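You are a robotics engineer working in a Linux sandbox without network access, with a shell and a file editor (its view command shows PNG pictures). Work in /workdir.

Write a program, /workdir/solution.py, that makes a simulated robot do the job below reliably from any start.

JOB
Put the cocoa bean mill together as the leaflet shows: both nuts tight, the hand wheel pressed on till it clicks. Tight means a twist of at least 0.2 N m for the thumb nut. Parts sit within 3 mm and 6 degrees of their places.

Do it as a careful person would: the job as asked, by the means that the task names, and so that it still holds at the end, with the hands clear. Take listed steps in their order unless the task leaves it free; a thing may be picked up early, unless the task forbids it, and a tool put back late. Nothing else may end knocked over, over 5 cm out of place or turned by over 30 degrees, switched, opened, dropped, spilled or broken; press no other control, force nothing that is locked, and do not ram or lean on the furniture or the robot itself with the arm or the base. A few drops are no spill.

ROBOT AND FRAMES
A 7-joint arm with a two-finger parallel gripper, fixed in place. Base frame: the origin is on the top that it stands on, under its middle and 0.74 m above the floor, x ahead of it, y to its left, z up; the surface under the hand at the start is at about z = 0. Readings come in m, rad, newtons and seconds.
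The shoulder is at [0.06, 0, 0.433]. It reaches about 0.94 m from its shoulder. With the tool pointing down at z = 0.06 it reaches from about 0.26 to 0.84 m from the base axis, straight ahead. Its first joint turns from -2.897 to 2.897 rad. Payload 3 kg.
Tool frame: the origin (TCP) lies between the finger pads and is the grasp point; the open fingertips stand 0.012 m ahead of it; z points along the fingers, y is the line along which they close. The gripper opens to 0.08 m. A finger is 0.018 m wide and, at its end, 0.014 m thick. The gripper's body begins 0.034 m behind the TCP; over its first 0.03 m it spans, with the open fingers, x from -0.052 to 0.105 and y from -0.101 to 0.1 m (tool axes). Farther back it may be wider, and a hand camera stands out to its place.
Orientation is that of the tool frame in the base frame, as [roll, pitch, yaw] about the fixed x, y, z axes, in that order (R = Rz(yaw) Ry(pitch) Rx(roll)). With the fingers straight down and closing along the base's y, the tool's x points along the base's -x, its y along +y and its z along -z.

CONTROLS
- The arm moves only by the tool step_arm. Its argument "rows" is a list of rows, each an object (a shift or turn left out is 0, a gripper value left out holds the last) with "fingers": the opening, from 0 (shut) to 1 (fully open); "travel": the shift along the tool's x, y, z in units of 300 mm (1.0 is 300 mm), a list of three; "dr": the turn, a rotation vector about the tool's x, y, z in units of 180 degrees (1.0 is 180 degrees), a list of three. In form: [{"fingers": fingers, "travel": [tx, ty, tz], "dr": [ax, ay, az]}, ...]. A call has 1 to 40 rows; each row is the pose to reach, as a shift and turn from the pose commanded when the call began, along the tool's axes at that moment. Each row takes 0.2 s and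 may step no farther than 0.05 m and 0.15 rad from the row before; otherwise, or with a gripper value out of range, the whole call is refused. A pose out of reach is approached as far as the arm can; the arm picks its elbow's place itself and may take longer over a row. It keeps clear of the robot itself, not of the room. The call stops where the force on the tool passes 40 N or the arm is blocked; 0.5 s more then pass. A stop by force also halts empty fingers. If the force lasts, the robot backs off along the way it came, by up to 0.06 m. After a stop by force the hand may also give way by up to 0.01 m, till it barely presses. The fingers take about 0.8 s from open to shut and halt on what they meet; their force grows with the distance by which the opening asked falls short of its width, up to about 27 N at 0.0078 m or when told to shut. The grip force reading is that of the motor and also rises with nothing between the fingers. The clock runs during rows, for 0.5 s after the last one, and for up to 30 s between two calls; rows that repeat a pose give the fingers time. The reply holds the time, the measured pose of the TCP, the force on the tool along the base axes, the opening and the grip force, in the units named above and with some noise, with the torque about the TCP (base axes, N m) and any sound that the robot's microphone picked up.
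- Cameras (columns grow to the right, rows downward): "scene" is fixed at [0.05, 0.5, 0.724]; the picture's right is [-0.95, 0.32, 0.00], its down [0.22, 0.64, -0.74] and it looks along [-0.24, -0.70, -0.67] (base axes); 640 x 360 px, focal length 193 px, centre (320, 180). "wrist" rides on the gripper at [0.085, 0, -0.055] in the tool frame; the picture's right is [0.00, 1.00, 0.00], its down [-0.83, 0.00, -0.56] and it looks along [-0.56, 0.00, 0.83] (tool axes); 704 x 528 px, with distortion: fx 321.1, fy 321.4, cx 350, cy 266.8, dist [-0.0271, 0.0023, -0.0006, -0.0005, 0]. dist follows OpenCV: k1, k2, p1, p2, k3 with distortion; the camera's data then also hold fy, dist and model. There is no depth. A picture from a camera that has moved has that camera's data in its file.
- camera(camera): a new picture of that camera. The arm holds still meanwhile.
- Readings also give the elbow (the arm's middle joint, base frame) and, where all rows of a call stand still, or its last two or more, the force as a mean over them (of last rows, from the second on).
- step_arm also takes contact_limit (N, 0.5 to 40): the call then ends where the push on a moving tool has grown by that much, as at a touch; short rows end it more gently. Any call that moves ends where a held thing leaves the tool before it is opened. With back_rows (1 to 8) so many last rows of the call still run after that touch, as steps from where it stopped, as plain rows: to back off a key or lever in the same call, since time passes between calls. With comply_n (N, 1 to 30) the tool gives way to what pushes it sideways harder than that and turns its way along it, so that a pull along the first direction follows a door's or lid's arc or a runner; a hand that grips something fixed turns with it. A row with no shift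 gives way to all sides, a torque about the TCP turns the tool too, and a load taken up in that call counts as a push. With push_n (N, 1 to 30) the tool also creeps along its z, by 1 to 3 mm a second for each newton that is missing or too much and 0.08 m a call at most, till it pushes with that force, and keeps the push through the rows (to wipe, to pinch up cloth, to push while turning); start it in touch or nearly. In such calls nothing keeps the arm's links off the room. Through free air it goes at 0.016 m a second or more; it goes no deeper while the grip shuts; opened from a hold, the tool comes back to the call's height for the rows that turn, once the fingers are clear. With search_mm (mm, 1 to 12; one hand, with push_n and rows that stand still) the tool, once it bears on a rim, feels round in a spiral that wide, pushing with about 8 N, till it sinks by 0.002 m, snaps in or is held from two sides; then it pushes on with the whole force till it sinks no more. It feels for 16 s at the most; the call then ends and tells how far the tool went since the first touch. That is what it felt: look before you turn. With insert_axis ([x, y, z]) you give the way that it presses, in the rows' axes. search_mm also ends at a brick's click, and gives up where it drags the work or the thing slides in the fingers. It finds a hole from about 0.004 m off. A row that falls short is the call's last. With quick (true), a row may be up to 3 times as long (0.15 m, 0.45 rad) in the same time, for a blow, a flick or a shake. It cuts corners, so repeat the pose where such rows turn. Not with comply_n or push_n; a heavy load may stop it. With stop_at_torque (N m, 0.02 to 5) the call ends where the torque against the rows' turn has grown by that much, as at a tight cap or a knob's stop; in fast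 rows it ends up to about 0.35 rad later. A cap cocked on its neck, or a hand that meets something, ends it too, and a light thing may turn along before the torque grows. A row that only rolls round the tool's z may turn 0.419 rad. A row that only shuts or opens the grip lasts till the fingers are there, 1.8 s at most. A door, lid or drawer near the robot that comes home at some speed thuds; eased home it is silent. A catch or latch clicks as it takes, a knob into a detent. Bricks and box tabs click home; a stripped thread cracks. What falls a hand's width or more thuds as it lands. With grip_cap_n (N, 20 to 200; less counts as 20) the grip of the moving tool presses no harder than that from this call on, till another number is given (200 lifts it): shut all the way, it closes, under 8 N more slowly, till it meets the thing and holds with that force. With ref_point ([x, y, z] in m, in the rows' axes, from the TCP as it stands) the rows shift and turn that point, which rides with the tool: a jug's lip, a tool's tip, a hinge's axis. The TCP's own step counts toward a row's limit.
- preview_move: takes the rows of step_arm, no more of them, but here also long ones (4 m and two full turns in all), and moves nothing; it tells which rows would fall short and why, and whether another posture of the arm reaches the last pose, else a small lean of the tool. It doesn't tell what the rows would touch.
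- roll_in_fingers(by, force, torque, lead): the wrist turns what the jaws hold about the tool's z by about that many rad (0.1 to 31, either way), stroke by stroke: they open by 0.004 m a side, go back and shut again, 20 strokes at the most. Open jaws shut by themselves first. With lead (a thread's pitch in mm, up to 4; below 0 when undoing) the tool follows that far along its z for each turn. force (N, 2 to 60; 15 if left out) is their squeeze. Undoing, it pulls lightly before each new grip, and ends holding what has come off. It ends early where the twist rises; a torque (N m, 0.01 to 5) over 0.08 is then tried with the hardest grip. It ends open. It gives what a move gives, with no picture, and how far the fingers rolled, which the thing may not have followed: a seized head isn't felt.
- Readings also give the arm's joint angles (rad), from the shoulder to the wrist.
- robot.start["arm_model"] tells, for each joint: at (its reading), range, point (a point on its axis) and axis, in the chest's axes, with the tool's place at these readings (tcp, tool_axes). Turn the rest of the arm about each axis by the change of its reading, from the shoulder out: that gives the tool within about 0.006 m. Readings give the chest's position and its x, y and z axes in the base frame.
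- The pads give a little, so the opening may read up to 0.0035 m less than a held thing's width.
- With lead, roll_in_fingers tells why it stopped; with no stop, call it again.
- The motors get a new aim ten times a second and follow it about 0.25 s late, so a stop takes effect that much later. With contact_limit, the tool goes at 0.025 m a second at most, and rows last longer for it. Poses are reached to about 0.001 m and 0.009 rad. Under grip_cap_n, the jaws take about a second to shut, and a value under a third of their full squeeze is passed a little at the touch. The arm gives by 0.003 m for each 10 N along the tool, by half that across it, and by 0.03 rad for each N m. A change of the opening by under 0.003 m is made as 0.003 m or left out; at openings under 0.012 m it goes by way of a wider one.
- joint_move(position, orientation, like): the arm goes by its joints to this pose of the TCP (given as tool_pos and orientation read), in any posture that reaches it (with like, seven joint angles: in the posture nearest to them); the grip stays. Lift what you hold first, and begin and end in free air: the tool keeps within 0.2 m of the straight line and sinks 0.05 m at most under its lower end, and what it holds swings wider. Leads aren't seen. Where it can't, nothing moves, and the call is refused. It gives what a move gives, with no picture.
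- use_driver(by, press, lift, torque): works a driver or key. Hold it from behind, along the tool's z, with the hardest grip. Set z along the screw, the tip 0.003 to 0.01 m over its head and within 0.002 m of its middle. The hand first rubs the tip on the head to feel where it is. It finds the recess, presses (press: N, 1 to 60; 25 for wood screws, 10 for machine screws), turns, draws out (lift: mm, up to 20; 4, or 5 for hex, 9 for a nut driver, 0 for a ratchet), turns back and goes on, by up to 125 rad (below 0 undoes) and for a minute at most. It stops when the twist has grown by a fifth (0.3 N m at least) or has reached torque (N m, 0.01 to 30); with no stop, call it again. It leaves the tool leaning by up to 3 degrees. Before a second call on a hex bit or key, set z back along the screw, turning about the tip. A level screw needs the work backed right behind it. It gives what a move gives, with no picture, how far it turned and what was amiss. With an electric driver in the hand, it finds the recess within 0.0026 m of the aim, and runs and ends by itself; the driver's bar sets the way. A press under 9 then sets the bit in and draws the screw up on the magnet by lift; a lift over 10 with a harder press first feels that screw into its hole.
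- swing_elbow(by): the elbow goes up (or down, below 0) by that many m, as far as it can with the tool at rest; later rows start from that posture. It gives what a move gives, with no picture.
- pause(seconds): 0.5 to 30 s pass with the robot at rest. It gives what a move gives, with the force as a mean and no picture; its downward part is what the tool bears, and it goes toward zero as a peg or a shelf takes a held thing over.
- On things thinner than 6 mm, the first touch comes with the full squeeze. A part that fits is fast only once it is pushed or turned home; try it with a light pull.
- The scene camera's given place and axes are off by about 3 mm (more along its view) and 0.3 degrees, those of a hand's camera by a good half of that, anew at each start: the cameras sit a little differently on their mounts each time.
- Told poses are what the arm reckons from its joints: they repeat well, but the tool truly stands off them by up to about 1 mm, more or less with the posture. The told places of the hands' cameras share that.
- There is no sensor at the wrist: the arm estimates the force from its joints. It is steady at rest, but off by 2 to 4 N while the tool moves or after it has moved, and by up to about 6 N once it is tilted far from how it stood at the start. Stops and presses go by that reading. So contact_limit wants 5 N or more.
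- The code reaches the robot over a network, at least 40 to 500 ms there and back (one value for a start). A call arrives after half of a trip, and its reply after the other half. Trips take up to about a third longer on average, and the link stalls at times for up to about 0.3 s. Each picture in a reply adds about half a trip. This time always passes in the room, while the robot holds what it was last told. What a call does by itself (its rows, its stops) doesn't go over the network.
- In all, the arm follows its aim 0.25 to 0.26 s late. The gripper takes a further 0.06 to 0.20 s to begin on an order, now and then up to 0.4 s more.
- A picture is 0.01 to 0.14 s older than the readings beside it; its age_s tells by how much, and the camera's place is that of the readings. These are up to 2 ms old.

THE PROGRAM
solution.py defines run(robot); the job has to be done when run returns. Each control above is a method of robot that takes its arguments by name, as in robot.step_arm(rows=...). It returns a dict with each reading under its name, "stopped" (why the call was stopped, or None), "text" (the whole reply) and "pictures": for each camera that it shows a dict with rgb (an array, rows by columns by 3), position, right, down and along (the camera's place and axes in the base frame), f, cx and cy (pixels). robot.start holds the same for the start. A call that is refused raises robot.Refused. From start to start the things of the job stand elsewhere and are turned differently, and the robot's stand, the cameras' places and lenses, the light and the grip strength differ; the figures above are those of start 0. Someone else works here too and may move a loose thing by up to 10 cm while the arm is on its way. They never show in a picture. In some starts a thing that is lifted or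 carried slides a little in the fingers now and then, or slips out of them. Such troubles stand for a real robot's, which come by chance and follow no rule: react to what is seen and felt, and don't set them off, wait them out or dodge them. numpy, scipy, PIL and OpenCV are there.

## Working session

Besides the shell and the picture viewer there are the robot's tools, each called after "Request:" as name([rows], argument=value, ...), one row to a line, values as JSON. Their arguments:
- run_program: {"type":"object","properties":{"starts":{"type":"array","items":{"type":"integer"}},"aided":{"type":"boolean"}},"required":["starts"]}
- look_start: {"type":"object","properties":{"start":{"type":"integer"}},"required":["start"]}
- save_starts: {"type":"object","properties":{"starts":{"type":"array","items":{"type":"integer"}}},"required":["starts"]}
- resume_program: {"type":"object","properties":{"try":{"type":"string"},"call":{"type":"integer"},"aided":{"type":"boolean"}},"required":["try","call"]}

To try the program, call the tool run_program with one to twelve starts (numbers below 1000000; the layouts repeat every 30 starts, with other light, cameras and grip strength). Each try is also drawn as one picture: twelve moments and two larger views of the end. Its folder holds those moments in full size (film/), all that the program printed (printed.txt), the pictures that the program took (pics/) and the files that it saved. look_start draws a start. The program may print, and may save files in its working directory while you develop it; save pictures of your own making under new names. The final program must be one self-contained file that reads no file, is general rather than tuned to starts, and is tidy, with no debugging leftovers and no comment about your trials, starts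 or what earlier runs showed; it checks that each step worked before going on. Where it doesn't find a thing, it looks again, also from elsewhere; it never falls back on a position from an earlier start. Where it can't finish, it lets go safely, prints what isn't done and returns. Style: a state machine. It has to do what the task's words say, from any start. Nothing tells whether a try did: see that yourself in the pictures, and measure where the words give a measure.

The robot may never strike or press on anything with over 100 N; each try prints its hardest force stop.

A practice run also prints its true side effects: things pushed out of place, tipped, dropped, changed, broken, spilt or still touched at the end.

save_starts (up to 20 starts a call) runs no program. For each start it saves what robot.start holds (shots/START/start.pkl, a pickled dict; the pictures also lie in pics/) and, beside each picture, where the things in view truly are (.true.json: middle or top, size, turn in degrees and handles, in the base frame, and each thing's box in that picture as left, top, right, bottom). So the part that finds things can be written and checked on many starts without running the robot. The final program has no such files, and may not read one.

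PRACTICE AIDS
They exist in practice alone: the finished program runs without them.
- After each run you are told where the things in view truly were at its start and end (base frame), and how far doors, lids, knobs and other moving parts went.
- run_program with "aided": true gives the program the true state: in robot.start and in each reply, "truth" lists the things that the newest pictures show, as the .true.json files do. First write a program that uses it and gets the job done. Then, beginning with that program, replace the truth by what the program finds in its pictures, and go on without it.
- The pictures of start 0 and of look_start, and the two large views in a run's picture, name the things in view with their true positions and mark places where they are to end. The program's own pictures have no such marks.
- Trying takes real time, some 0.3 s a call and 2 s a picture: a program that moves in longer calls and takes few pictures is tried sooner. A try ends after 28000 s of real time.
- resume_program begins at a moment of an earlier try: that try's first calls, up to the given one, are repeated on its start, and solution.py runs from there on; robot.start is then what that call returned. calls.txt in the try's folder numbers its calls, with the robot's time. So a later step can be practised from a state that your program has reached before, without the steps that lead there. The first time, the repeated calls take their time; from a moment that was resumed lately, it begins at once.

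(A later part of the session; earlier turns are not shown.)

```bash
cd /workdir; for s in 60 62 71; do echo "== $s"; grep -n "loose\|leads\|found" runs/021_start$s/log.txt | cut -c1-700 | head -8; done; grep -A22 "^\[survey" runs/021_start60/log.txt | cut -c1-200 | head -40
```

```text
== 60
30:   loose []
41:   leads ['[ -94.3 -104.4    8. ]', '[-57.  -90.9  33. ]']
50:   found bearing block at [ -95.  -105.1    8. ] up [0.0, 0.0, 1.0]
128:   leads ['[-132.9 -100.1   33. ]']
139:   leads ['[-194.5 -119.1   10. ]', '[-182.   -92.5   33. ]']
148:   found bearing block at [-194.7 -119.5    8. ] up [0.0, 0.0, 1.0]
231:   leads []
232:[choose] drive roller t=404 #221 real 419 a drive roller was not found
== 62
32:   loose [('roller rest', '[-219.1   23.7    0. ]'), ('idle roller', '[-185.9   18.6   27. ]'), ('nib pan', '[196.4 -42.7   0. ]'), ('hand wheel', '[  63.8 -118.3    0. ]'), ('bearing block', '[-297.6 -150.4    0. ]'), ('clamp bar', '[ -29.1 -213.6    0. ]'), ('clamp bar', '[-175.1  121.3    0. ]'), ('thumb nut', '[ 191.  -197.4    0. ]'), ('thumb nut', '[204.4  89.4   0. ]'), ('bearing block', '[ -30.1 -130.6    0. ]')]
155:   leads []
156:[choose] drive roller t=252 #148 real 301 a drive roller was not found
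194:   leads []
195:[choose] drive roller t=331 #200 real 376 a drive roller was not found
233:   leads []
234:[choose] drive roller t=411 #252 real 450 a drive roller was not found
== 71
30:   loose [('bearing block', '[ 129.9 -157.3    0. ]'), ('clamp bar', '[-280.7  -65.9    0. ]'), ('clamp bar', '[-320.6  -87.5    0. ]'), ('thumb nut', '[-160.3 -134.1    0. ]'), ('thumb nut', '[-122.7    5.4    0. ]')]
79:   leads ['[-162.5  116.5    8. ]', '[-140.5  143.8   33. ]']
87:   found bearing block at [-162.9  116.7    8. ] up [0.0, 0.0, 1.0]
103:   leads ['[-218.2   92.4   33. ]']
112:   found bearing block at [-226.   112.3    8. ] up [0.0, 0.0, 1.0]
193:   leads []
194:[choose] drive roller t=314 #181 real 314 a drive roller was not found
234:   leads []
[survey] left bearing block t=31 #15 real 27 
   #16 joint_move  -> [-300.3   20.8  401.3] F[ 1.8 -0.8 -1. ] w80.0 
   #17 pause  -> [-300.2   20.9  401.1] F[ 2.  -0.8 -1.3] w80.0 
   #19 joint_move  -> [ -0.4  21.  401.1] F[ 0.3 -0.2 -1.3] w80.0 
   #20 pause  -> [ -0.5  21.  401.1] F[ 0.4 -0.3 -1.2] w80.0 
   #22 joint_move  -> [300.2  20.9 401.4] F[ 0.5 -1.2 -1.2] w80.0 
   #23 pause  -> [299.9  21.1 401.3] F[ 0.5 -0.9 -1.1] w80.0 
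   #25 joint_move  -> [350.5  57.9 401.5] F[-0.6 -0.2 -0.6] w80.0 
   #26 pause  -> [350.3  58.1 401.5] F[-0.7 -0.2 -0.6] w80.0 
   #28 joint_move  -> [ 200.2 -281.9  401.1] F[ 0.1 -0.5  0.3] w80.0 
   #29 pause  -> [ 200.7 -281.5  401.3] F[ 0.2 -0.5  0. ] w80.0 
   #31 joint_move  -> [-104.6 -306.8  384.6] F[ 1.1 -1.4  0.3] w80.0 
   #32 pause  -> [-104.2 -306.8  384.7] F[ 1.  -1.1  0.7] w80.0 
   #34 joint_move  -> [-300.6  181.6  400.8] F[ 1.1 -0.8 -1.7] w80.0 
   #35 pause  -> [-300.4  181.5  400.9] F[ 1.6 -1.1 -1.6] w80.0 
   loose []
[choose] left bearing block t=69 #36 real 65 
[search] left bearing block t=69 #36 real 65 
   #37 joint_move  -> [ -0.5  61.3 321.1] F[ 1.7  0.2 -1.5] w80.0 
   #38 pause  -> [ -0.3  61.2 321. ] F[ 1.6  0.1 -1.7] w80.0 
   #40 joint_move  -> [ -0.4  31.1 320.9] F[ 2.  -1.  -1.8] w80.0 
   #41 pause  -> [ -0.4  31.2 321.3] F[ 2.  -0.8 -2. ] w80.0 
   #43 joint_move  -> [ -0.6 231.8 321.2] F[-0.1 -1.4 -1.5] w80.0 
```

```bash
cd /workdir && for s in 61 65; do echo "== $s"; grep -A32 "^\[line_up\] hand wheel" runs/021_start$s/log.txt | cut -c1-260 | head -32; done; echo == 68;  grep -A30 "^\[line_up\] idle" runs/021_start68/log.txt | cut -c1-260 | head -34
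```

```text
== 61
[line_up] hand wheel t=950 #414 real 1023 
   #415 step_arm {'contact_limit': 10} -> [115.3 -18.7  74.5] F[-0.8 -1.1  0.7] w57.4 
   #416 pause  -> [115.4 -18.5  74.6] F[-0.9 -1.1  0.6] w57.4 
   p096 see_held 0.55 n245 at [-15.1  -0.   15.1] moved [ 1.1 -0.  -0.9] rot [-0.  -0.1 -0.1]
   p096 see_mill 0.53 n320 at [-0.5  0.   0.9] moved [-0.5  0.   0.9] rot [-0. -0. -0.]
   #418 step_arm {'contact_limit': 10} -> [105.1 -18.3  74.8] F[ 0.  -0.3  0. ] w57.4 
   #419 pause  -> [105.1 -18.2  75.3] F[-0.4 -0.4 -0.2] w57.4 
   p097 see_held 0.59 n245 at [-15.1  -0.   15.1] moved [ 0.  0. -0.] rot [-0.  -0.  -0.1]
   p097 see_mill 0.50 n369 at [-0.4 -0.2  1. ] moved [ 0.1 -0.3  0. ] rot [-0. -0. -0.]
[insert] hand wheel t=955 #420 real 1031 
   #421 step_arm {'contact_limit': 10} -> [ 85.  -18.6  75.3] F[ 4.   3.  -2.7] w57.4 heard: snap
   depth left 0.2
[press_on] hand wheel t=958 #421 real 1035 
   depth left 0.2
[release] hand wheel t=958 #421 real 1035 
   #422 step_arm  -> [ 85.1 -18.6  74.9] F[ 0.4 -0.8  0.5] w62.3 
[check] hand wheel t=959 #422 real 1038 
   #423 pause  -> [ 85.1 -18.6  74.8] F[ 0.4 -0.9  0.5] w62.3 
   p098 see_mill 0.42 n400 at [-0.5 -0.1  1. ] moved [-0.   0.1  0. ] rot [-0.  0.  0.]
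   p098 see_on_mill 0.33 n296 at [ 64.5 -18.   75. ] moved [ 1.   0.3 -0.6] rot [ 0.   0.4 -0.7]
[mislay] hand wheel t=960 #424 real 1040 the part is not on the mill
   #425 step_arm  -> [114.3 -18.4  76. ] F[-1.6 -0.7 -0.3] w62.3 
   #426 step_arm  -> [114.1 -17.9 176. ] F[0.5 0.2 0.9] w62.3 
[search] hand wheel t=964 #426 real 1042 
   #427 joint_move  -> [ 84.7  43.1 321.1] F[-0.7  0.6  0.6] w62.3 
   #428 pause  -> [ 84.7  43.  320.9] F[-0.7  0.5  0.6] w62.3 
   #430 joint_move  -> [ -0.5  31.8 321.1] F[0.7 2.4 0.7] w62.3 
   #431 pause  -> [ -0.1  32.1 320.9] F[0.5 2.4 0.6] w62.3 
   #433 joint_move  -> [200.3  31.8 320.1] F[ 0.1 -0.3  0.6] w62.3 
   #434 pause  -> [200.2  31.7 320.4] F[ 0.1 -0.4  0.8] w62.3 
   #436 joint_move  -> [ -0.4 232.3 320.2] F[-1.1 -0.8  0.4] w62.3 
   #437 pause  -> [ -0.2 231.7 320.5] F[-1.  -0.7  0.5] w62.3 
== 65
[line_up] hand wheel t=946 #376 real 990 
   #377 step_arm {'contact_limit': 10} -> [114.5 -18.7  74.5] F[ 0.2  2.  -0.6] w57.4 
   #378 pause  -> [114.4 -18.6  74.7] F[ 0.2  2.  -0.6] w57.4 
   p075 see_held 0.58 n281 at [-14.8  -0.1  15.4] moved [ 0.5 -0.1 -0.3] rot [-0. -0.  0.]
   p075 see_mill 0.52 n358 at [-0.6  0.5  0.8] moved [-0.6  0.5  0.8] rot [-0. -0.  0.]
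   #380 step_arm {'contact_limit': 10} -> [105.2 -18.1  76.3] F[-0.2  0.5 -1.4] w57.4 
   #381 pause  -> [104.9 -18.1  76.2] F[-0.4  0.6 -1.4] w57.4 
   p076 see_held 0.58 n281 at [-14.8  -0.1  15.4] moved [-0. -0.  0.] rot [-0.1 -0.   0. ]
   p076 see_mill 0.55 n374 at [-0.3  0.4  0.9] moved [ 0.2 -0.   0.1] rot [-0.  0. -0.]
[insert] hand wheel t=951 #382 real 998 
   #383 step_arm {'contact_limit': 10} -> [ 84.4 -18.7  75.7] F[ 0.6 -2.9 -2.7] w57.4 heard: snap
   depth left -0.6
[press_on] hand wheel t=954 #383 real 1003 
   depth left -0.6
[release] hand wheel t=954 #383 real 1003 
   #384 step_arm  -> [ 83.3 -17.6  75.9] F[ 0.7  0.9 -0.5] w62.3 
[check] hand wheel t=955 #384 real 1004 
   #385 pause  -> [ 83.3 -17.7  75.9] F[ 0.7  0.9 -0.5] w62.3 
   p077 see_mill 0.52 n407 at [-0.5  0.1  0.7] moved [-0.2 -0.3 -0.2] rot [-0. -0. -0.]
   p077 see_on_mill 0.32 n297 at [ 64.4 -18.1  75. ] moved [ 0.9  0.  -0.4] rot [-0.   0.5 -0.7]
[mislay] hand wheel t=956 #386 real 1006 the part is not on the mill
   #387 step_arm  -> [114.9 -17.8  76.5] F[ 1.   2.2 -1.2] w62.3 
   #388 step_arm  -> [114.9 -18.9 173.4] F[ 0.8  1.7 -1.7] w62.3 
[search] hand wheel t=960 #388 real 1008 
   #389 joint_move  -> [ 84.6 -79.4 320.9] F[ 0.2  0.5 -0.7] w62.3 
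   #390 pause  -> [ 84.5 -79.5 320.8] F[ 0.2  0.5 -0.7] w62.3 
   #392 joint_move  -> [ -0.3 -91.9 320. ] F[ 1.   0.  -1.3] w62.3 
   #393 pause  -> [  0.1 -91.5 320.2] F[ 1.1  0.1 -1.4] w62.3 
   leads ['[ 97.6 -14.9  28.8]']
[inspect] hand wheel t=969 #394 real 1017 
   #395 joint_move  -> [108.6  27.2 194.8] F[ 0.3  1.  -0.3] w62.3 
   #396 pause  -> [108.4  26.9 195. ] F[ 0.3  1.  -0.3] w62.3 
== 68
[line_up] idle roller t=231 #143 real 270 
   #144 step_arm {'contact_limit': 10} -> [  0.4  17.6 120.8] F[-1.1 -3.9 -3.4] w49.8 
   #145 pause  -> [  0.3  17.7 120.7] F[-1.1 -4.  -3.4] w49.8 
   p032 see_held 0.73 n261 at [-0.2  0.1 21.1] moved [ 0.3  0.1 -0.5] rot [-0.1  0.  -0. ]
   p032 see_mill 0.47 n1731 at [-0.1 -0.3  0.1] moved [-0.1 -0.3  0.1] rot [-0.  0. -0.]
   #147 step_arm {'contact_limit': 10} -> [ -0.3  18.4 111.4] F[ 0.2 -2.  -3.9] w49.8 
   #148 pause  -> [ -0.3  18.5 111. ] F[ 0.5 -1.9 -3.7] w49.8 
   p033 see_held 0.59 n253 at [-0.2  0.1 21.1] moved [-0.  0.  0.] rot [ 0. -0.  0.]
   p033 see_mill 0.50 n1821 at [-0.1 -0.5 -0.1] moved [-0.1 -0.2 -0.2] rot [-0.  0. -0.]
[insert] idle roller t=235 #149 real 278 
   #150 step_arm {'contact_limit': 10} -> [ 0.3 17.8 95.9] F[ 1.1 -3.6  0.7] w49.8 
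   depth left 0.3
[release] idle roller t=238 #150 real 281 
   #151 step_arm  -> [ 0.  17.9 94.6] F[ 1.4 -3.1  3.7] w54.9 
[check] idle roller t=239 #151 real 283 
   #152 pause  -> [ 0.  17.8 94.8] F[ 1.6 -3.   2.1] w54.7 
   p034 see_mill 0.51 n1705 at [-0.3 -0.3  0. ] moved [-0.2  0.2  0.1] rot [-0.  0.  0.]
   p034 see_on_mill 0.51 n118 at [-0.2 18.1 84.8] moved [ 0.   0.  10.2] rot [ 0.  -0.3  0.5]
[grip_anew] idle roller t=240 #153 real 286 the part does not sit right
   #154 step_arm {'contact_limit': 8} -> [ -0.6  17.8 106.3] F[ 1.3 -3.2  0.3] w54.7 
   #155 step_arm  -> [ -0.7  17.7 106.1] F[ 1.4 -3.2  0.5] w0.0 
   #156 step_arm  -> [ -0.7  17.7 106.1] F[ 1.2 -3.4  0.5] w54.7 
[mislay] idle roller t=245 #156 real 290 the fingers missed the part
   #157 step_arm  -> [ -0.6  17.7 119.6] F[ 0.1 -2.3  1.2] w54.7 
   #158 step_arm  -> [ -0.6  18.2 164.6] F[ 0.2 -1.9 -0.9] w54.7 
[survey] idle roller t=247 #158 real 292 
   #159 joint_move  -> [-300.4   21.1  400.3] F[ 0.2 -2.1 -0.4] w54.7 
   #160 pause  -> [-300.4   21.5  400.4] F[ 0.3 -1.9  0.2] w54.7 
   #162 joint_move  -> [  0.2  21.4 400.6] F[ 0.4 -3.7 -0.3] w54.7 
   #163 pause  -> [ -0.1  21.6 400.5] F[-0.3 -2.7 -1.2] w54.7 
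   #165 joint_move  -> [299.9  21.2 400.4] F[ 0.1 -3.2  1.9] w54.7 
```

```bash
cd /workdir && export OMP_NUM_THREADS=1 OPENBLAS_NUM_THREADS=1 && python3 dev/show.py 021_61:97,98 021_65:77 021_68:33,34 021_63:80 -f; grep -h "see_on_mill" runs/021_*/log.txt | awk '{print $3}' | sort -n | head -20 | tr '\n' ' '; for s in 61 63 64 65 66 67 68 69 70; do echo == $s; grep -h "^\[check\|see_on_mill\|^\[tighten\|^\[push_home" runs/021_start$s/log.txt | cut -c1-110 | paste - - | awk '{$1=$1};1' | cut -c1-170; done
```

```text
0.28 0.32 0.33 0.34 0.36 0.37 0.37 0.39 0.40 0.40 0.41 0.41 0.42 0.43 0.45 0.45 0.47 0.50 0.51 0.51 == 61
[check] left bearing block t=89 #58 real 116 p017 see_on_mill 0.79 n185 at [-50.8 -0. 62.3] moved [0.1 0.2 0.8] rot [ 0.2 -0. 0.2]
[check] right bearing block t=194 #122 real 231 p031 see_on_mill 0.82 n187 at [50.9 -0.1 62.3] moved [0.4 0.3 0.7] rot [0.1 0.1 0.3]
[check] drive roller t=232 #149 real 274 p036 see_on_mill 0.56 n271 at [ -0.4 -18.3 74.6] moved [-0.2 0.2 -0.2] rot [-0. 0. -0.1]
[check] idle roller t=273 #176 real 318 p041 see_on_mill 0.58 n247 at [ 0.5 18.5 74.5] moved [ 0.7 0.5 -0.1] rot [-0. -0.1 0.3]
[check] left clamp bar t=308 #201 real 357 p046 see_on_mill 0.95 n172 at [-51.1 0.6 79.4] moved [ 0.1 0.2 -0.1] rot [-0.4 0.1 -0.1]
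[check] right clamp bar t=497 #331 real 548 p083 see_on_mill 0.89 n174 at [51.5 -0.2 79.6] moved [ 0.6 -0. -0. ] rot [ 0.3 0. -0. ]
[tighten] left thumb nut t=531 #356 real 583 p088 see_on_mill 0.68 n171 at [-50.7 -0.3 91.7] moved [-0.1 -0.1 0.3] rot [ 0. -0.1 -0. ]
[tighten] right thumb nut t=746 #388 real 806 p093 see_on_mill 0.69 n174 at [51. -0.6 91.9] moved [-0.1 -0.1 0.4] rot [ 0.2 -0.1 -0. ]
[check] hand wheel t=959 #422 real 1038 p098 see_on_mill 0.33 n296 at [ 64.5 -18. 75. ] moved [ 1. 0.3 -0.6] rot [ 0. 0.4 -0.7]
== 63
[check] left bearing block t=98 #46 real 119 p013 see_on_mill 0.66 n185 at [-50.2 -0. 62.4] moved [ 0.2 -0.1 1.1] rot [-0.2 -0.2 -0.1]
[check] right bearing block t=181 #90 real 235 p021 see_on_mill 0.60 n187 at [51.2 0.2 62.6] moved [-0.1 0. 0.7] rot [-0.3 -0.1 0.1]
[check] drive roller t=223 #117 real 280 p026 see_on_mill 0.36 n287 at [ 0.4 -18.3 75. ] moved [-0. -0.4 0.9] rot [ 0. -0.3 -0.8]
[check] idle roller t=266 #144 real 330 p031 see_on_mill 0.47 n173 at [ 0.3 18.6 74.6] moved [ 0.2 -0. 0.4] rot [-0. 0. 0.1]
[check] left clamp bar t=310 #170 real 375 p036 see_on_mill 0.84 n200 at [-50.3 -0.3 79.9] moved [ 0.5 -0.5 0.6] rot [ 0.2 -0. 0.1]
[check] right clamp bar t=360 #197 real 427 p041 see_on_mill 0.83 n187 at [51.4 -0.2 80.1] moved [ 0.3 -0.3 0.6] rot [0.6 0.1 0.1]
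[tighten] left thumb nut t=399 #222 real 468 p046 see_on_mill 0.61 n172 at [-51.3 0.4 91.8] moved [-0.1 0.1 0.5] rot [0. 0.2 0. ]
[tighten] right thumb nut t=591 #253 real 681 p051 see_on_mill 0.73 n171 at [50.7 0.3 92.1] moved [-0.1 -0.6 0. ] rot [ 0.2 0.1 -0. ]
[check] hand wheel t=802 #286 real 893 p056 see_on_mill 0.59 n259 at [ 63.8 -18.8 75.2] moved [ 0.2 -0.5 -0.4] rot [-0.2 0.5 -0.4]
[check] bean hopper t=855 #313 real 950 p061 see_on_mill 0.41 n1047 at [ 0.1 -0.2 43.8] moved [ 0.5 -0.1 -0.3] rot [-0.1 0.1 0. ]
[push_home] nib pan t=1243 #534 real 1364 p106 see_on_mill 0.28 n30 at [0.6 2. 5.3] moved [-0. 0.5 0. ] rot [-0. -0. -0.1]
p107 see_on_mill 0.34 n43 at [0.8 3.8 5.7] moved [0.1 2.2 0.1] rot [-0.3 0.1 0.5] p108 see_on_mill 0.40 n46 at [0.6 3.7 5.8] moved [0.1 2. 0.1] rot [-0.3 0. 0.3]
== 64
[check] left bearing block t=120 #67 real 130 p016 see_on_mill 0.61 n178 at [-51.6 -0.1 62.4] moved [-0.5 -0. 1.1] rot [-0.1 -0.4 0. ]
[check] right bearing block t=196 #113 real 239 p024 see_on_mill 0.65 n172 at [50.5 -0.6 62.2] moved [-0.2 -0.2 0.5] rot [ 0.2 -0.2 -0. ]
[check] drive roller t=235 #139 real 281 p029 see_on_mill 0.45 n278 at [ -0.6 -18.5 74.8] moved [-0.5 -0.2 0.5] rot [0. 0.2 0.4]
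[check] idle roller t=274 #165 real 321 p034 see_on_mill 0.45 n170 at [-0.3 17.9 74.6] moved [-0.1 -0.2 0.5] rot [ 0. -0. 0.2]
[check] left clamp bar t=314 #191 real 362 p039 see_on_mill 0.85 n166 at [-51.2 -0.2 79.9] moved [-0.2 -0.2 0.3] rot [0.3 0. 0.1]
[check] right clamp bar t=353 #217 real 405 p044 see_on_mill 0.89 n182 at [50.5 -0.2 80.1] moved [-0.4 0. 0.8] rot [ 0.3 -0. -0.2]
[tighten] left thumb nut t=387 #242 real 440 p049 see_on_mill 0.64 n174 at [-51.1 -0.1 91.9] moved [-0. -0.1 0.7] rot [ 0.3 -0.1 -0. ]
[tighten] right thumb nut t=726 #329 real 848 p064 see_on_mill 0.67 n172 at [50.6 0. 91.8] moved [0.2 0.1 0.2] rot [0. 0.2 0.1]
[check] hand wheel t=982 #386 real 1123 p075 see_on_mill 0.39 n270 at [ 63.6 -18.5 74.6] moved [ 0.7 0.2 -0.5] rot [ 0.1 0.5 -0.8]
[check] bean hopper t=1030 #413 real 1178 p080 see_on_mill 0.59 n948 at [ 0.5 0.3 43.3] moved [ 0.8 0.4 -0.3] rot [-0. 0.2 0.1]
[push_home] nib pan t=1245 #546 real 1406 p110 see_on_mill 0.55 n54 at [-0.1 1.7 5.8] moved [ 0.1 -0.1 0.3] rot [ 0.4 -0. 0.2]
== 65
[check] left bearing block t=89 #49 real 97 p015 see_on_mill 0.67 n184 at [-51.1 -0.4 62.2] moved [-0.3 -0.2 0.7] rot [-0.1 -0.2 0.3]
[check] right bearing block t=134 #76 real 152 p020 see_on_mill 0.74 n188 at [50.4 -0. 62.9] moved [-0.5 -0.2 0.9] rot [-0.1 -0.3 -0.2]
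[check] drive roller t=174 #103 real 191 p025 see_on_mill 0.50 n280 at [ 0. -18.2 74.7] moved [ 0.1 -0.2 0.4] rot [ 0. 0. -0.]
[check] idle roller t=212 #129 real 232 p030 see_on_mill 0.53 n166 at [-0.7 18.5 75. ] moved [-0.6 0.2 0.3] rot [ 0. 0.2 -0.1]
[check] left clamp bar t=249 #154 real 270 p035 see_on_mill 0.94 n197 at [-51.4 -0.1 79.6] moved [-0.4 -0.2 0.1] rot [0.3 0.1 0. ]
[check] right clamp bar t=362 #223 real 385 p049 see_on_mill 0.94 n185 at [50.9 0.2 79.9] moved [ 0. 0.1 -0.2] rot [-0.5 0. 0.2]
[tighten] left thumb nut t=437 #268 real 461 p057 see_on_mill 0.69 n172 at [-51.1 0.1 92.1] moved [-0.2 -0.2 0.8] rot [ 0.3 -0. 0.1]
[tighten] right thumb nut t=694 #332 real 725 p069 see_on_mill 0.71 n172 at [51. 0.4 92.3] moved [ 0.2 -0.2 0.4] rot [ 0.1 -0. -0.1]
[check] hand wheel t=955 #384 real 1004 p077 see_on_mill 0.32 n297 at [ 64.4 -18.1 75. ] moved [ 0.9 0. -0.4] rot [-0. 0.5 -0.7]
== 66
[check] left bearing block t=92 #47 real 113 p013 see_on_mill 0.57 n182 at [-50.3 0.1 62.5] moved [ 0.4 -0. 1. ] rot [-0.1 0.3 0.2]
[check] right bearing block t=134 #73 real 170 p018 see_on_mill 0.65 n182 at [51.2 -0.7 62.6] moved [ 0.4 -0.1 1.1] rot [-0. 0.3 -0.1]
[check] drive roller t=178 #100 real 213 p023 see_on_mill 0.54 n296 at [ 0.5 -18.7 74.7] moved [ 0.4 -0.5 0.6] rot [ 0. -0.1 0.1]
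[check] idle roller t=220 #127 real 259 p028 see_on_mill 0.41 n165 at [-0.5 18.6 74.8] moved [-0.6 0.2 0.3] rot [-0. 0.1 0.4]
[check] left clamp bar t=260 #153 real 302 p033 see_on_mill 0.82 n176 at [-50.9 -0.2 80.1] moved [-0.2 -0.4 0.9] rot [ 0.6 -0.1 -0. ]
[check] right clamp bar t=346 #201 real 400 p041 see_on_mill 0.81 n164 at [51.1 -0.6 79.9] moved [ 0. -0.4 0.9] rot [ 1.3 -0. -0. ]
[tighten] left thumb nut t=381 #226 real 436 p046 see_on_mill 0.60 n171 at [-51.2 -0. 92. ] moved [0. 0. 0.3] rot [-0.3 0.1 -0. ]
[tighten] right thumb nut t=604 #277 real 668 p054 see_on_mill 0.71 n174 at [51. -0.3 92.1] moved [ 0.1 -0. 0.2] rot [-0. -0.1 0.2]
[check] hand wheel t=812 #311 real 885 p059 see_on_mill 0.53 n269 at [ 63.4 -18.4 74.6] moved [ 0.1 -0.5 -0.5] rot [-0. 0.5 -0.5]
[check] bean hopper t=854 #336 real 929 p064 see_on_mill 0.61 n887 at [-0.8 0.8 43.5] moved [-0.8 0.6 -0.4] rot [ 0.3 0.1 -0.1]
[push_home] nib pan t=1295 #612 real 1392 p125 see_on_mill 0.42 n27 at [-0.1 2.9 5.1] moved [0.2 1.6 0. ] rot [-0. 0. 0.9]
== 67
[check] left bearing block t=138 #67 real 164 p019 see_on_mill 0.64 n179 at [-50.8 -0.3 62.3] moved [ 0.2 -0.1 0.9] rot [-0.1 0.2 -0. ]
[check] right bearing block t=184 #92 real 222 p024 see_on_mill 0.70 n176 at [51.1 -0.1 62.1] moved [0.2 0.1 0.8] rot [-0.1 0. -0.5]
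[check] drive roller t=232 #119 real 273 p029 see_on_mill 0.55 n283 at [ -0.1 -18.8 74.6] moved [-0. -0.5 0.6] rot [-0. -0. 0.]
[check] idle roller t=277 #146 real 320 p034 see_on_mill 0.51 n165 at [ 0.2 18.5 74.6] moved [0.2 0.2 0.5] rot [ 0. -0. -0.1]
[check] left clamp bar t=321 #172 real 367 p039 see_on_mill 0.96 n162 at [-51.4 -0.4 79.7] moved [-0.4 -0.3 0.5] rot [0.1 0.1 0.3]
[check] right clamp bar t=410 #218 real 463 p047 see_on_mill 0.84 n183 at [51.7 0.3 79.9] moved [0.7 0.2 0.3] rot [ 0.1 -0. -0.2]
[tighten] left thumb nut t=454 #245 real 508 p052 see_on_mill 0.74 n172 at [-50.9 -0.2 91.8] moved [-0. -0.2 0.8] rot [ 0.1 -0.1 0.1]
[tighten] right thumb nut t=732 #311 real 780 p064 see_on_mill 0.67 n174 at [50.9 0.1 92. ] moved [-0.3 -0.1 0.7] rot [ 0. -0.1 -0.1]
[check] hand wheel t=947 #345 real 1010 p069 see_on_mill 0.37 n281 at [ 65.7 -18.2 74.6] moved [ 2. -0.2 -0.2] rot [ 0. 0.1 -0.3]
[check] bean hopper t=999 #373 real 1064 p074 see_on_mill 0.68 n885 at [ 0.2 0.8 43.8] moved [ 0.2 0.8 -0.2] rot [0.3 0.1 0. ]
== 68
[check] left bearing block t=119 #72 real 133 p019 see_on_mill 0.69 n181 at [-51.3 -0.6 62.7] moved [-0.3 -0.1 0.8] rot [-0.1 -0. 0. ]
[check] right bearing block t=162 #98 real 196 p024 see_on_mill 0.65 n254 at [51. -0.2 63.1] moved [ 0.1 -0. 1.1] rot [ 0.1 -0.3 0. ]
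[check] drive roller t=203 #125 real 243 p029 see_on_mill 0.54 n292 at [ 0.1 -18.7 74.9] moved [ 0. -0.1 0.5] rot [ 0. 0.1 -0.1]
[check] idle roller t=239 #151 real 283 p034 see_on_mill 0.51 n118 at [-0.2 18.1 84.8] moved [ 0. 0. 10.2] rot [ 0. -0.3 0.5]
== 69
[check] left bearing block t=98 #58 real 111 p017 see_on_mill 0.66 n267 at [-51.6 -0.2 62.7] moved [-0.3 -0. 1.1] rot [-0.1 -0. -0.1]
[check] right bearing block t=178 #105 real 225 p025 see_on_mill 0.67 n189 at [51.1 0.3 62.6] moved [ 0.4 -0.1 0.9] rot [-0.1 -0. -0.1]
[check] drive roller t=218 #132 real 270 p030 see_on_mill 0.56 n270 at [ 0.6 -17.9 74.7] moved [ 0. -0.2 -0.2] rot [-0. -0. 0.1]
[check] idle roller t=256 #159 real 311 p035 see_on_mill 0.43 n251 at [-0.2 17.7 73.4] moved [-0.4 -0.7 -1.3] rot [-0. -0.1 -0.1]
[check] left clamp bar t=295 #185 real 353 p040 see_on_mill 0.92 n162 at [-51. 0.2 79.8] moved [-0.3 0.1 -0.3] rot [-0.5 -0.1 0.4]
[check] right clamp bar t=399 #251 real 463 p054 see_on_mill 0.86 n162 at [51.1 0.2 79.7] moved [ 0.4 -0.3 0.4] rot [ 0.4 -0.1 0.2]
[tighten] left thumb nut t=433 #276 real 499 p059 see_on_mill 0.66 n174 at [-51.1 -0.2 92.1] moved [ 0.1 -0. 0.2] rot [0.2 0.2 0.1]
[tighten] right thumb nut t=633 #309 real 729 p064 see_on_mill 0.70 n175 at [50.8 0.3 92.1] moved [ 0.3 -0.1 0.2] rot [ 0.2 -0. -0. ]
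[check] hand wheel t=851 #342 real 964 p069 see_on_mill 0.60 n269 at [ 63.2 -18.2 74.9] moved [-0.3 -0.2 -0.4] rot [ 0.2 0.5 -0.6]
[check] bean hopper t=953 #403 real 1071 p085 see_on_mill 0.65 n834 at [-0.3 0.2 43.6] moved [-0.3 0.4 -0.2] rot [0.2 0.1 0.3]
[push_home] nib pan t=1037 #454 real 1158 p096 see_on_mill 0.37 n60 at [ 0.3 -19.7 5.9] moved [ 0.1 -21.6 0.2] rot [-0.3 -0.1 0.2]
== 70
[check] left bearing block t=106 #59 real 114 p017 see_on_mill 0.67 n179 at [-50.4 -0.1 62.6] moved [-0.2 -0.1 0.9] rot [-0.1 0. 0.1]
[check] right bearing block t=187 #105 real 217 p028 see_on_mill 0.91 n123 at [51.1 -0.4 62.3] moved [0.2 0.1 0.5] rot [ 0.1 -0.1 -0. ]
[check] drive roller t=232 #133 real 265 p033 see_on_mill 0.62 n272 at [ -0.9 -18.2 74.3] moved [-0.6 0.2 -0.2] rot [-0. -0.1 -0.1]
[check] idle roller t=277 #161 real 314 p038 see_on_mill 0.59 n245 at [ 0.3 18. 74.8] moved [ 0.4 0.1 -0.1] rot [-0. -0.1 0.1]
[check] left clamp bar t=367 #207 real 412 p046 see_on_mill 0.93 n168 at [-51.4 -0.1 79.5] moved [-0.5 -0.1 -0.2] rot [-0.1 -0.2 -0. ]
[check] right clamp bar t=469 #261 real 516 p058 see_on_mill 0.89 n180 at [51.3 -0.8 79.6] moved [ 0.4 -0.2 -0.2] rot [0.3 0.4 0.1]
[tighten] left thumb nut t=606 #335 real 653 p072 see_on_mill 0.70 n170 at [-50.2 0.1 91.9] moved [-0.1 -0.2 0.7] rot [ 0.2 -0. -0. ]
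[tighten] right thumb nut t=892 #406 real 953 p084 see_on_mill 0.71 n174 at [51.7 -0.1 92.2] moved [ 0.1 -0.1 0.5] rot [ 0.2 -0.1 -0.1]
[check] hand wheel t=1179 #464 real 1265 p092 see_on_mill 0.40 n266 at [ 64.8 -18.5 74.7] moved [ 0.9 -0.2 -0.5] rot [-0. 0.5 -1. ]
[check] bean hopper t=1227 #490 real 1316 p097 see_on_mill 0.73 n882 at [-0.9 0.4 43.8] moved [-0.7 0.2 -0.1] rot [ 0.4 0.2 -0.2]
```

View /workdir/tmp/a.png

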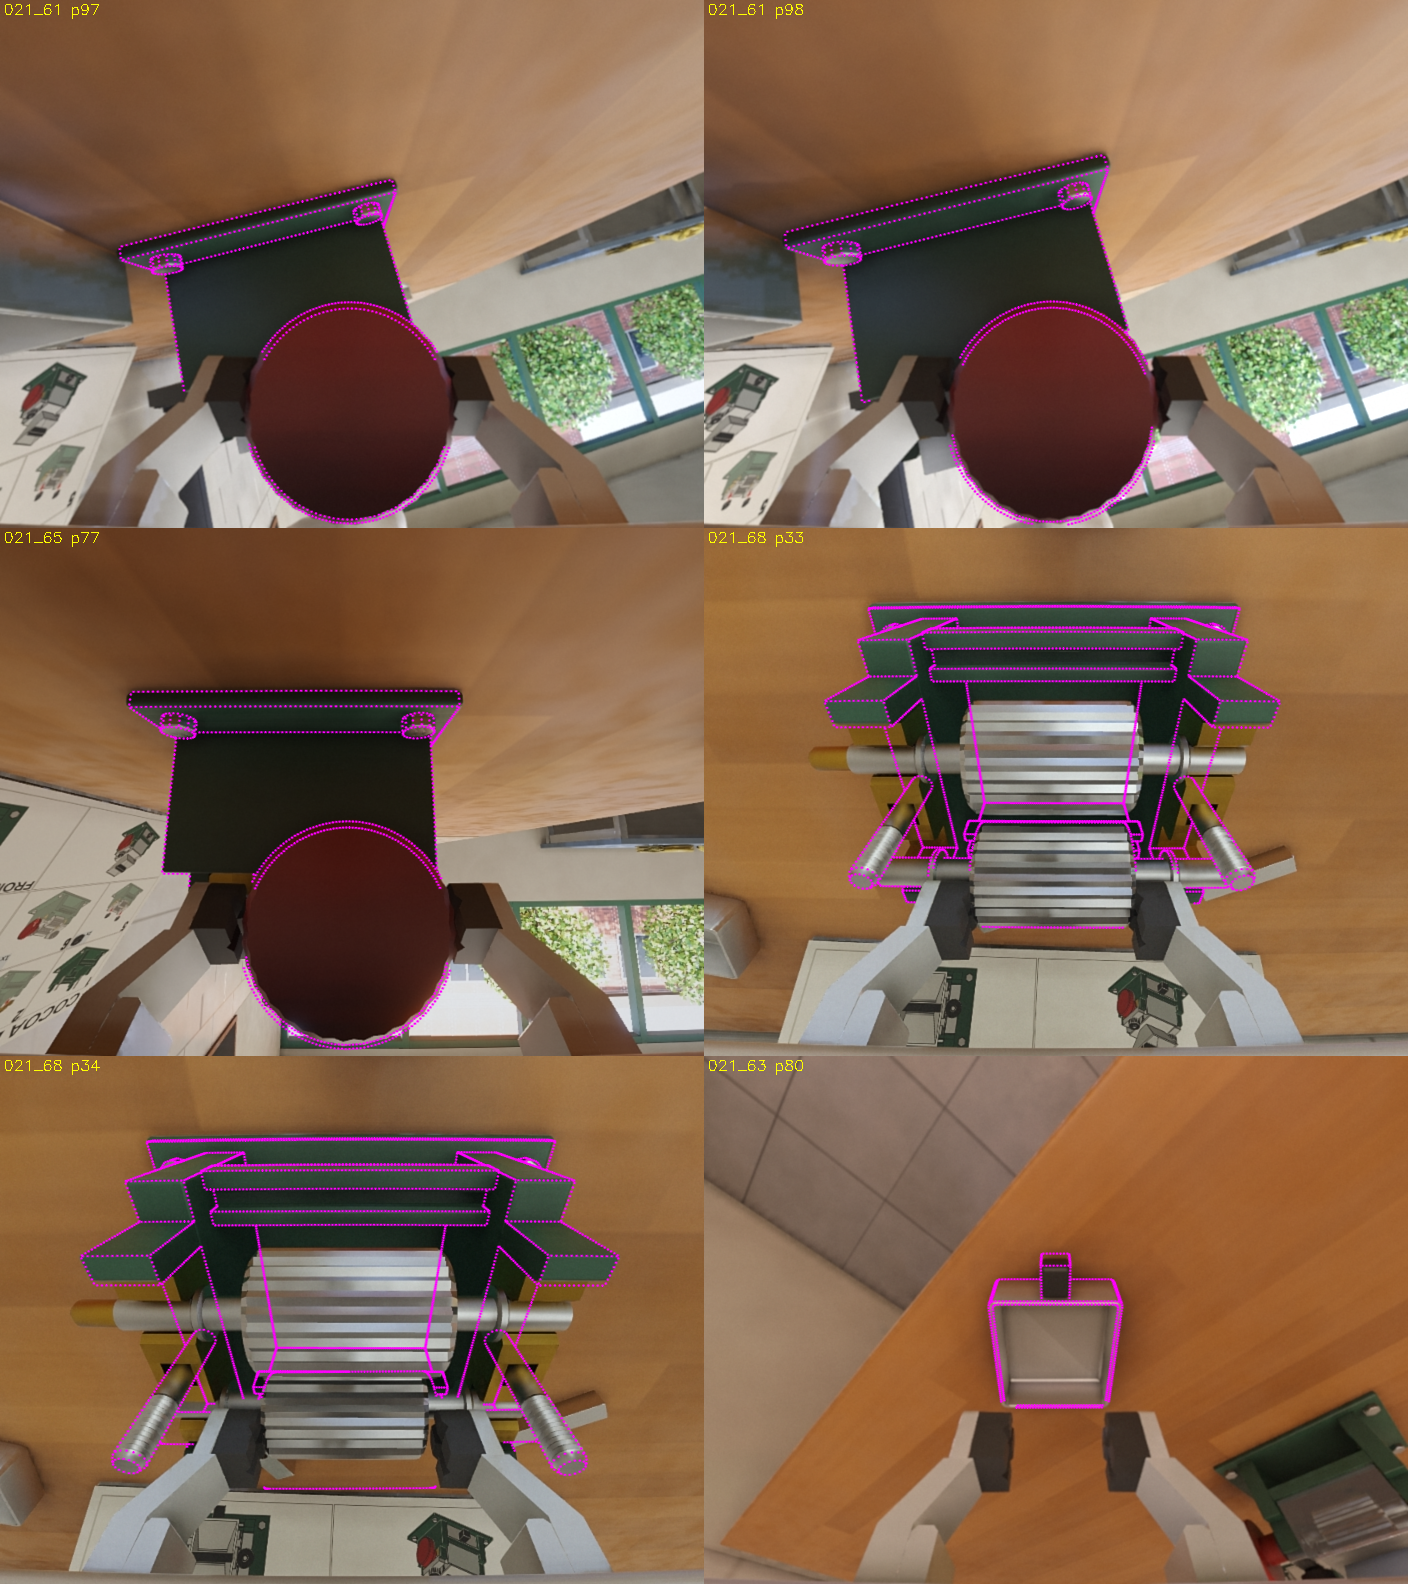

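```bash
cd /workdir && awk '/^\[choose\] nib pan/{p=1} p' runs/021_start63/log.txt | cut -c1-230 | grep -v "pause" | head -150
```

```text
[choose] nib pan t=860 #317 real 955 
   plan nib pan at [-104.3  133.4    0. ] tilt 0 w2 o14 lean 0 cost 1.1 -> PARK [-380.   113.3   23.4] lean 0 cost 1.1
[approach] nib pan t=860 #317 real 958 
   #318 step_arm  -> [  0.3   0.3 230.5] F[-1.5 -0.3  0.2] w13.9 
   #319 joint_move  -> [-123.8   90.   189.1] F[-1.7 -1.1 -0.8] w13.9 
   #320 joint_move  -> [-123.7   91.1  148.1] F[-1.6 -0.6  1.1] w13.9 
   p062 see_thing 0.71 n505 at [-103.8  133.     0. ] moved [ 0.5 -0.4  0. ] rot [ 0.   0.  -0.2]
   #323 step_arm {'contact_limit': 10} -> [-123.3   89.9   54. ] F[-2.1 -1.1  0.6] w13.9 
   p063 see_thing 0.53 n821 at [-103.8  133.5    0. ] moved [0.1 0.5 0. ] rot [0.  0.  0.1]
[pick] nib pan t=876 #325 real 970 
   #326 step_arm {'contact_limit': 8} -> [-122.6   90.3   22.9] F[-1.  -0.5  0.7] w13.9 
   #327 step_arm  -> [-122.6   90.3   23.1] F[-1.  -1.   2.2] w3.0 
[carry] nib pan t=881 #327 real 974 
   #328 step_arm  -> [-122.7   90.2   53.1] F[-0.9 -0.4 -2.2] w3.0 
   #329 step_arm  -> [-380.  113.   78.] F[-1.4 -0.7 -0.5] w3.0 
   #330 joint_move  -> [-379.8  113.5   78. ] F[-2.1 -0.3 -0.9] w3.0 
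   #331 step_arm {'contact_limit': 10} -> [-380.4  113.    54. ] F[-1.7 -0.4  0. ] w3.0 
[set_down] nib pan t=890 #331 real 985 
   p064 see_held 0.48 n704 at [ 24.8 -39.8  22.8] moved [ 0.5  0.2 -0.4] rot [-0.   0.2  0.2]
   #334 step_arm {'contact_limit': 6} -> [-379.6  113.5   22.9] F[-1.1 -1.2 -0.8] w3.0 
   #335 step_arm  -> [-379.6  113.7   22.9] F[-1.3 -1.2 -0.6] w10.0 
   #336 step_arm  -> [-379.2  112.4   52.1] F[-1.8  0.2 -0.7] w10.0 
   #337 step_arm  -> [-381.1  114.2  149.1] F[-2.1 -0.5  0.2] w10.0 
[choose] nib pan t=901 #337 real 998 
   plan nib pan at [-419.5  138.2    0. ] tilt 0 w17 o29 lean 0 cost 0.1 -> mill [  -0.  -119.5   27.1] lean 0 cost 0.3
[approach] nib pan t=901 #337 real 998 
   #338 step_arm  -> [-381.1  114.4  148.9] F[-2.3 -0.4  0.4] w29.0 
   #339 joint_move  -> [-419.6  200.9  144.2] F[-2.3 -0.6  1. ] w29.0 
   p065 see_thing 0.57 n441 at [-419.8  137.7    0. ] moved [-0.2 -0.5  0. ] rot [-0.   0.   0.1]
   #342 step_arm {'contact_limit': 10} -> [-419.4  200.6   50.7] F[-1.1  0.4 -0.9] w29.0 
   p066 see_thing 0.53 n340 at [-419.7  137.3    0. ] moved [ 0.  -0.4  0. ] rot [-0.   0.   0.4]
[pick] nib pan t=912 #344 real 1007 
   #345 step_arm {'contact_limit': 8} -> [-420.   199.6   19.1] F[-2.5 -0.5 -0.1] w29.0 
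   #346 step_arm  -> [-420.   199.4   19.2] F[-2.5  0.   0. ] w18.0 
[carry] nib pan t=918 #346 real 1011 
   #347 step_arm  -> [-420.   199.5   49.5] F[-1.2 -0.3 -2.5] w18.0 
   #348 step_arm  -> [-419.8  199.5  208.6] F[-0.9  0.6 -1.1] w18.0 
   #349 step_arm  -> [-12.1 150.6 479. ] F[-2.7 -0.2 -0.7] w18.0 
   #350 joint_move  -> [-11.  149.2 477.4] F[-2.6  0.3 -1.5] w18.0 
   #351 step_arm  -> [  88.7 -268.9  919.2] F[ 0.7  0.5 -2.2] w18.0 
   #352 step_arm  -> [ 199.7 -206.   375.6] F[-0.7 -1.3 -0.8] w18.0 
   #353 joint_move  -> [ 199.8 -204.3  374.7] F[-1.2 -0.8 -2.4] w18.0 
   #354 step_arm  -> [  -1.2 -180.6   52. ] F[-1.  -1.3 -1.3] w18.0 
   #355 joint_move  -> [  -0.7 -178.9   52. ] F[ 0.4 -0.8 -1.1] w18.0 
   #356 step_arm {'contact_limit': 10} -> [   1.2 -180.    27.1] F[-1.2 -0.5 -1. ] w18.0 
[line_up] nib pan t=948 #356 real 1052 
   #357 step_arm {'contact_limit': 10} -> [  -1.2 -178.9   26.9] F[-1.9 -1.1 -0.8] w18.0 
   p067 see_held 0.35 n102 at [-65.3  -0.1  -0.5] moved [ -3.2  -0.1 -19.5] rot [ -0.2 -13.6   0.1]
   p067 see_mill 0.00 n0 at [0. 0. 0.] moved [0. 0. 0.] rot [0. 0. 0.]
   #360 step_arm {'contact_limit': 10} -> [  -1.1 -171.2   24.2] F[-2.2 -0.9  2.2] w18.0 
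   p068 see_held 0.43 n79 at [-74.4  -0.    2.3] moved [-9.1  0.   2.8] rot [-0.2 -5.2  0.1]
   p068 see_mill 0.00 n0 at [0. 0. 0.] moved [0. 0. 0.] rot [0. 0. 0.]
[insert] nib pan t=954 #362 real 1061 
   #363 step_arm {'contact_limit': 10} -> [   0.1 -165.3   33.3] F[-0.3 -1.4  1.5] w18.0 stopped in row 13: TOUCH
   depth left 96.9
[back_out] nib pan t=958 #363 real 1066 the part does not go in
   #364 step_arm  -> [  -0.2 -179.2   33.1] F[-2.3  0.   0.7] w18.0 
[line_up] nib pan t=959 #364 real 1067 
   #365 step_arm {'contact_limit': 10} -> [  -0.2 -186.5   33.4] F[-1.8  0.  -0.3] w18.0 
   p069 see_held 0.73 n87 at [-80.9  -0.2  13.8] moved [-6.5 -0.2 11.5] rot [-0.1  7.   0.1]
   p069 see_mill 0.00 n0 at [0. 0. 0.] moved [0. 0. 0.] rot [0. 0. 0.]
   #368 step_arm {'contact_limit': 10} -> [  -0.4 -184.1   37.6] F[-2.5  0.3 -1.3] w18.0 
   p070 see_held 0.52 n86 at [-80.8  -0.2  13.8] moved [0.1 0.  0. ] rot [-0.   0.1  0. ]
   p070 see_mill 0.00 n0 at [0. 0. 0.] moved [0. 0. 0.] rot [0. 0. 0.]
[insert] nib pan t=964 #370 real 1075 
   #371 step_arm {'contact_limit': 10} -> [  -0.4 -161.6   37.3] F[-2.7  0.1 -0.1] w18.0 stopped in row 13: TOUCH
   depth left 86.3
[back_out] nib pan t=968 #371 real 1080 the part does not go in
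   #372 step_arm  -> [   0.1 -179.3   38.2] F[-0.8  1.4  0. ] w18.0 
[line_up] nib pan t=970 #372 real 1082 
   #373 step_arm {'contact_limit': 10} -> [  -1.2 -193.7   37.9] F[-0.1 -0.3 -0.8] w18.0 
   p071 see_held 0.54 n86 at [-80.6  -0.2  13.8] moved [ 0.1 -0.   0. ] rot [ 0.   0.1 -0. ]
   p071 see_mill 0.00 n0 at [0. 0. 0.] moved [0. 0. 0.] rot [0. 0. 0.]
   #376 step_arm {'contact_limit': 10} -> [  -0.2 -184.1   36.8] F[-2.2 -0.5 -1.2] w18.0 
   p072 see_held 0.53 n87 at [-80.6  -0.1  13.9] moved [0.1 0.1 0. ] rot [ 0.   0.1 -0. ]
   p072 see_mill 0.00 n0 at [0. 0. 0.] moved [0. 0. 0.] rot [0. 0. 0.]
[insert] nib pan t=975 #378 real 1091 
   #379 step_arm {'contact_limit': 10} -> [  -1.  -161.4   37.8] F[-1.2 -0.4 -1.5] w18.0 stopped in row 13: TOUCH
   depth left 86.4
[back_out] nib pan t=979 #379 real 1096 the part does not go in
   #380 step_arm  -> [  -0.9 -180.    37.7] F[-0.7  1.3 -0.3] w18.0 
[set_aside] nib pan t=980 #380 real 1097 
   #381 step_arm  -> [  -0.6 -179.1  144.3] F[-1.5 -0.1 -1.4] w18.0 
   #382 step_arm {'contact_limit': 10} -> [  -0.3 -180.   155.6] F[-0.7 -0.5 -1.4] w18.0 
[carry] nib pan t=984 #382 real 1102 
   #383 step_arm  -> [ 106.1 -312.4   83.6] F[-1.4  0.5 -0.6] w18.0 
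   #384 joint_move  -> [ 107.1 -312.3   83.8] F[-2.  -0.3 -1.1] w18.0 
   #385 step_arm {'contact_limit': 10} -> [ 106.5 -312.8   60. ] F[-1.2 -0.8 -0.9] w18.0 
[set_down] nib pan t=990 #385 real 1109 
   p073 see_held 0.75 n88 at [-80.4  -0.3  14.1] moved [ 0.2 -0.2  0.2] rot [-0.1  0.1  0.1]
   #388 step_arm {'contact_limit': 6} -> [ 107.1 -313.1   28.3] F[-1.7 -0.4 -1.1] w18.0 
   #389 step_arm  -> [ 107.  -313.1   28.4] F[-2.2 -0.5  0.6] w25.0 
   #390 step_arm  -> [ 106.8 -312.8   59. ] F[-1.8  0.2  0.2] w25.0 
   #391 step_arm  -> [ 107.5 -312.7  155. ] F[-2.4 -0.3  0.2] w25.0 
[choose] nib pan t=1000 #391 real 1120 
   plan nib pan at [ 161.5 -259.7    0. ] tilt 0 w17 o29 lean 0 cost 0.1 -> mill [  -0.  -119.5   27.1] lean 0 cost 0.2
[approach] nib pan t=1000 #391 real 1120 
   #392 step_arm  -> [ 107.7 -312.7  154.4] F[-2.1 -0.8  0.3] w29.0 
   #393 joint_move  -> [ 117.  -303.3  145. ] F[-2.2 -0.4  0.1] w29.0 
   p074 see_thing 0.44 n443 at [ 161.4 -258.3    0. ] moved [-0.1  1.4  0. ] rot [ 0. -0.  0.]
   #396 step_arm {'contact_limit': 10} -> [ 117.3 -302.9   49.2] F[-1.9 -1.3  0.2] w29.0 
   p075 see_thing 0.15 n356 at [ 162.2 -262.     0. ] moved [ 0.8 -3.7  0. ] rot [-0.   0.  -0.6]
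[mislay] nib pan t=1010 #398 real 1129 the part is not where it was
   #399 step_arm  -> [ 117.1 -302.   144.8] F[-1.7 -0.6 -0.8] w29.0 
[search] nib pan t=1013 #399 real 1130 
   #400 joint_move  -> [ 159.9 -197.5  320.8] F[-0.5 -0.2  1.1] w29.0 
   leads ['[  71.1 -305.9   15. ]']
[inspect] nib pan t=1016 #402 real 1134 
   #403 joint_move  -> [  81.6 -348.1  181.2] F[-1.1  1.  -0.2] w29.0 
   #406 joint_move  -> [ 121.7 -252.6  170.9] F[-1.5  0.7  1. ] w29.0 
   #409 joint_move  -> [  85.8 -208.1  156.2] F[-0.3  0.   1.1] w29.0 
   found nib pan at [  71.6 -307.3   15. ] up [0.0, 0.0, 1.0]
[choose] nib pan t=1030 #411 real 1151 
   plan nib pan at [  72.8 -306.1    0. ] tilt 0 w17 o29 lean 0 cost 0.2 -> mill [  -0.  -119.5   27.1] lean 0 cost 0.3
[approach] nib pan t=1030 #411 real 1151 
   #412 step_arm  -> [  85.9 -208.1  156.3] F[-0.5 -0.1  1.2] w29.0 
   #413 joint_move  -> [  27.4 -350.2  184.5] F[-1.1  0.8 -0.9] w29.0 
   #414 joint_move  -> [  28.  -349.2  144.8] F[-2.  -0.1  0.2] w29.0 
   p080 see_thing 0.71 n444 at [  72.7 -306.4    0. ] moved [-0.2 -0.3  0. ] rot [0.  0.  0.1]
   #417 step_arm {'contact_limit': 10} -> [  27.6 -349.6   49.5] F[-1.2 -0.1 -0.3] w29.0 
   p081 see_thing 0.40 n349 at [  73.2 -306.4    0. ] moved [0.6 0.  0. ] rot [ 0.   0.  -0.1]
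[pick] nib pan t=1049 #419 real 1163 
   #420 step_arm {'contact_limit': 8} -> [  27.9 -350.1   19.5] F[-1.1 -1.6  1.3] w29.0 
   #421 step_arm  -> [  27.8 -350.    19.6] F[-1.5 -1.3  1.9] w18.0 
[carry] nib pan t=1054 #421 real 1167 
   #422 step_arm  -> [  27.4 -350.    48.9] F[-1.1 -0.3 -1.3] w18.0 
   #423 step_arm  -> [   0.6 -178.7   53.2] F[-0.7 -1.6 -1.1] w18.0 
   #424 joint_move  -> [  -0.2 -179.2   52.5] F[-0.6  0.4 -0.9] w18.0 
   #425 step_arm {'contact_limit': 10} -> [   0.6 -179.9   26.9] F[-2.8  0.1 -0.5] w18.0 
[line_up] nib pan t=1061 #425 real 1175 
   #426 step_arm {'contact_limit': 10} -> [  -0.6 -179.4   26.8] F[-1.8  0.2 -0.3] w18.0 
   p082 see_held 0.33 n88 at [-68.7  -0.   -1.5] moved [ -5.8  -0.  -21.1] rot [ -0.1 -15.3   0. ]
[set_aside] nib pan t=1063 #428 real 1179 the part is not made out in the fingers
   #429 step_arm  -> [  -0.8 -178.9  144.5] F[-2.2  1.7 -1.3] w18.0 
[carry] nib pan t=1066 #429 real 1182 
   #430 step_arm  -> [ 117.7 -304.    73.9] F[-1.6  1.7 -0.6] w18.0 
   #431 step_arm {'contact_limit': 10} -> [ 117.  -302.7   50.5] F[-1.9  0.3 -1. ] w18.0 
[set_down] nib pan t=1070 #431 real 1187 
   p083 see_held 0.39 n88 at [-69.5   0.   -0.7] moved [ -6.5   0.  -20.3] rot [ -0.1 -15.1   0. ]
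   #434 step_arm {'contact_limit': 6} -> [ 116.8 -303.3   19.6] F[-2.7  0.   1.5] w18.0 stopped in row 15: TOUCH
   #435 step_arm  -> [ 116.7 -303.3   19.6] F[-2.4 -0.1  0.6] w25.0 
   #436 step_arm  -> [ 116.5 -302.5   49.2] F[-1.7  0.  -0.5] w25.0 
   #437 step_arm  -> [ 117.  -303.   145.1] F[-2.9  0.1 -0.6] w25.0 
[mislay] nib pan t=1081 #437 real 1200 
[search] nib pan t=1081 #437 real 1200 
   #438 joint_move  -> [ 161.8 -196.8  321.4] F[-2.6 -0.4  0.2] w25.0 
   leads ['[ 160.6 -259.1   15. ]']
[inspect] nib pan t=1084 #440 real 1204 
   #441 joint_move  -> [ 149.  -279.7  185.3] F[-1.   0.  -0.5] w25.0 
   #444 joint_move  -> [ 210.8 -205.6  170.3] F[-1.9 -0.1  0.5] w25.0 
```

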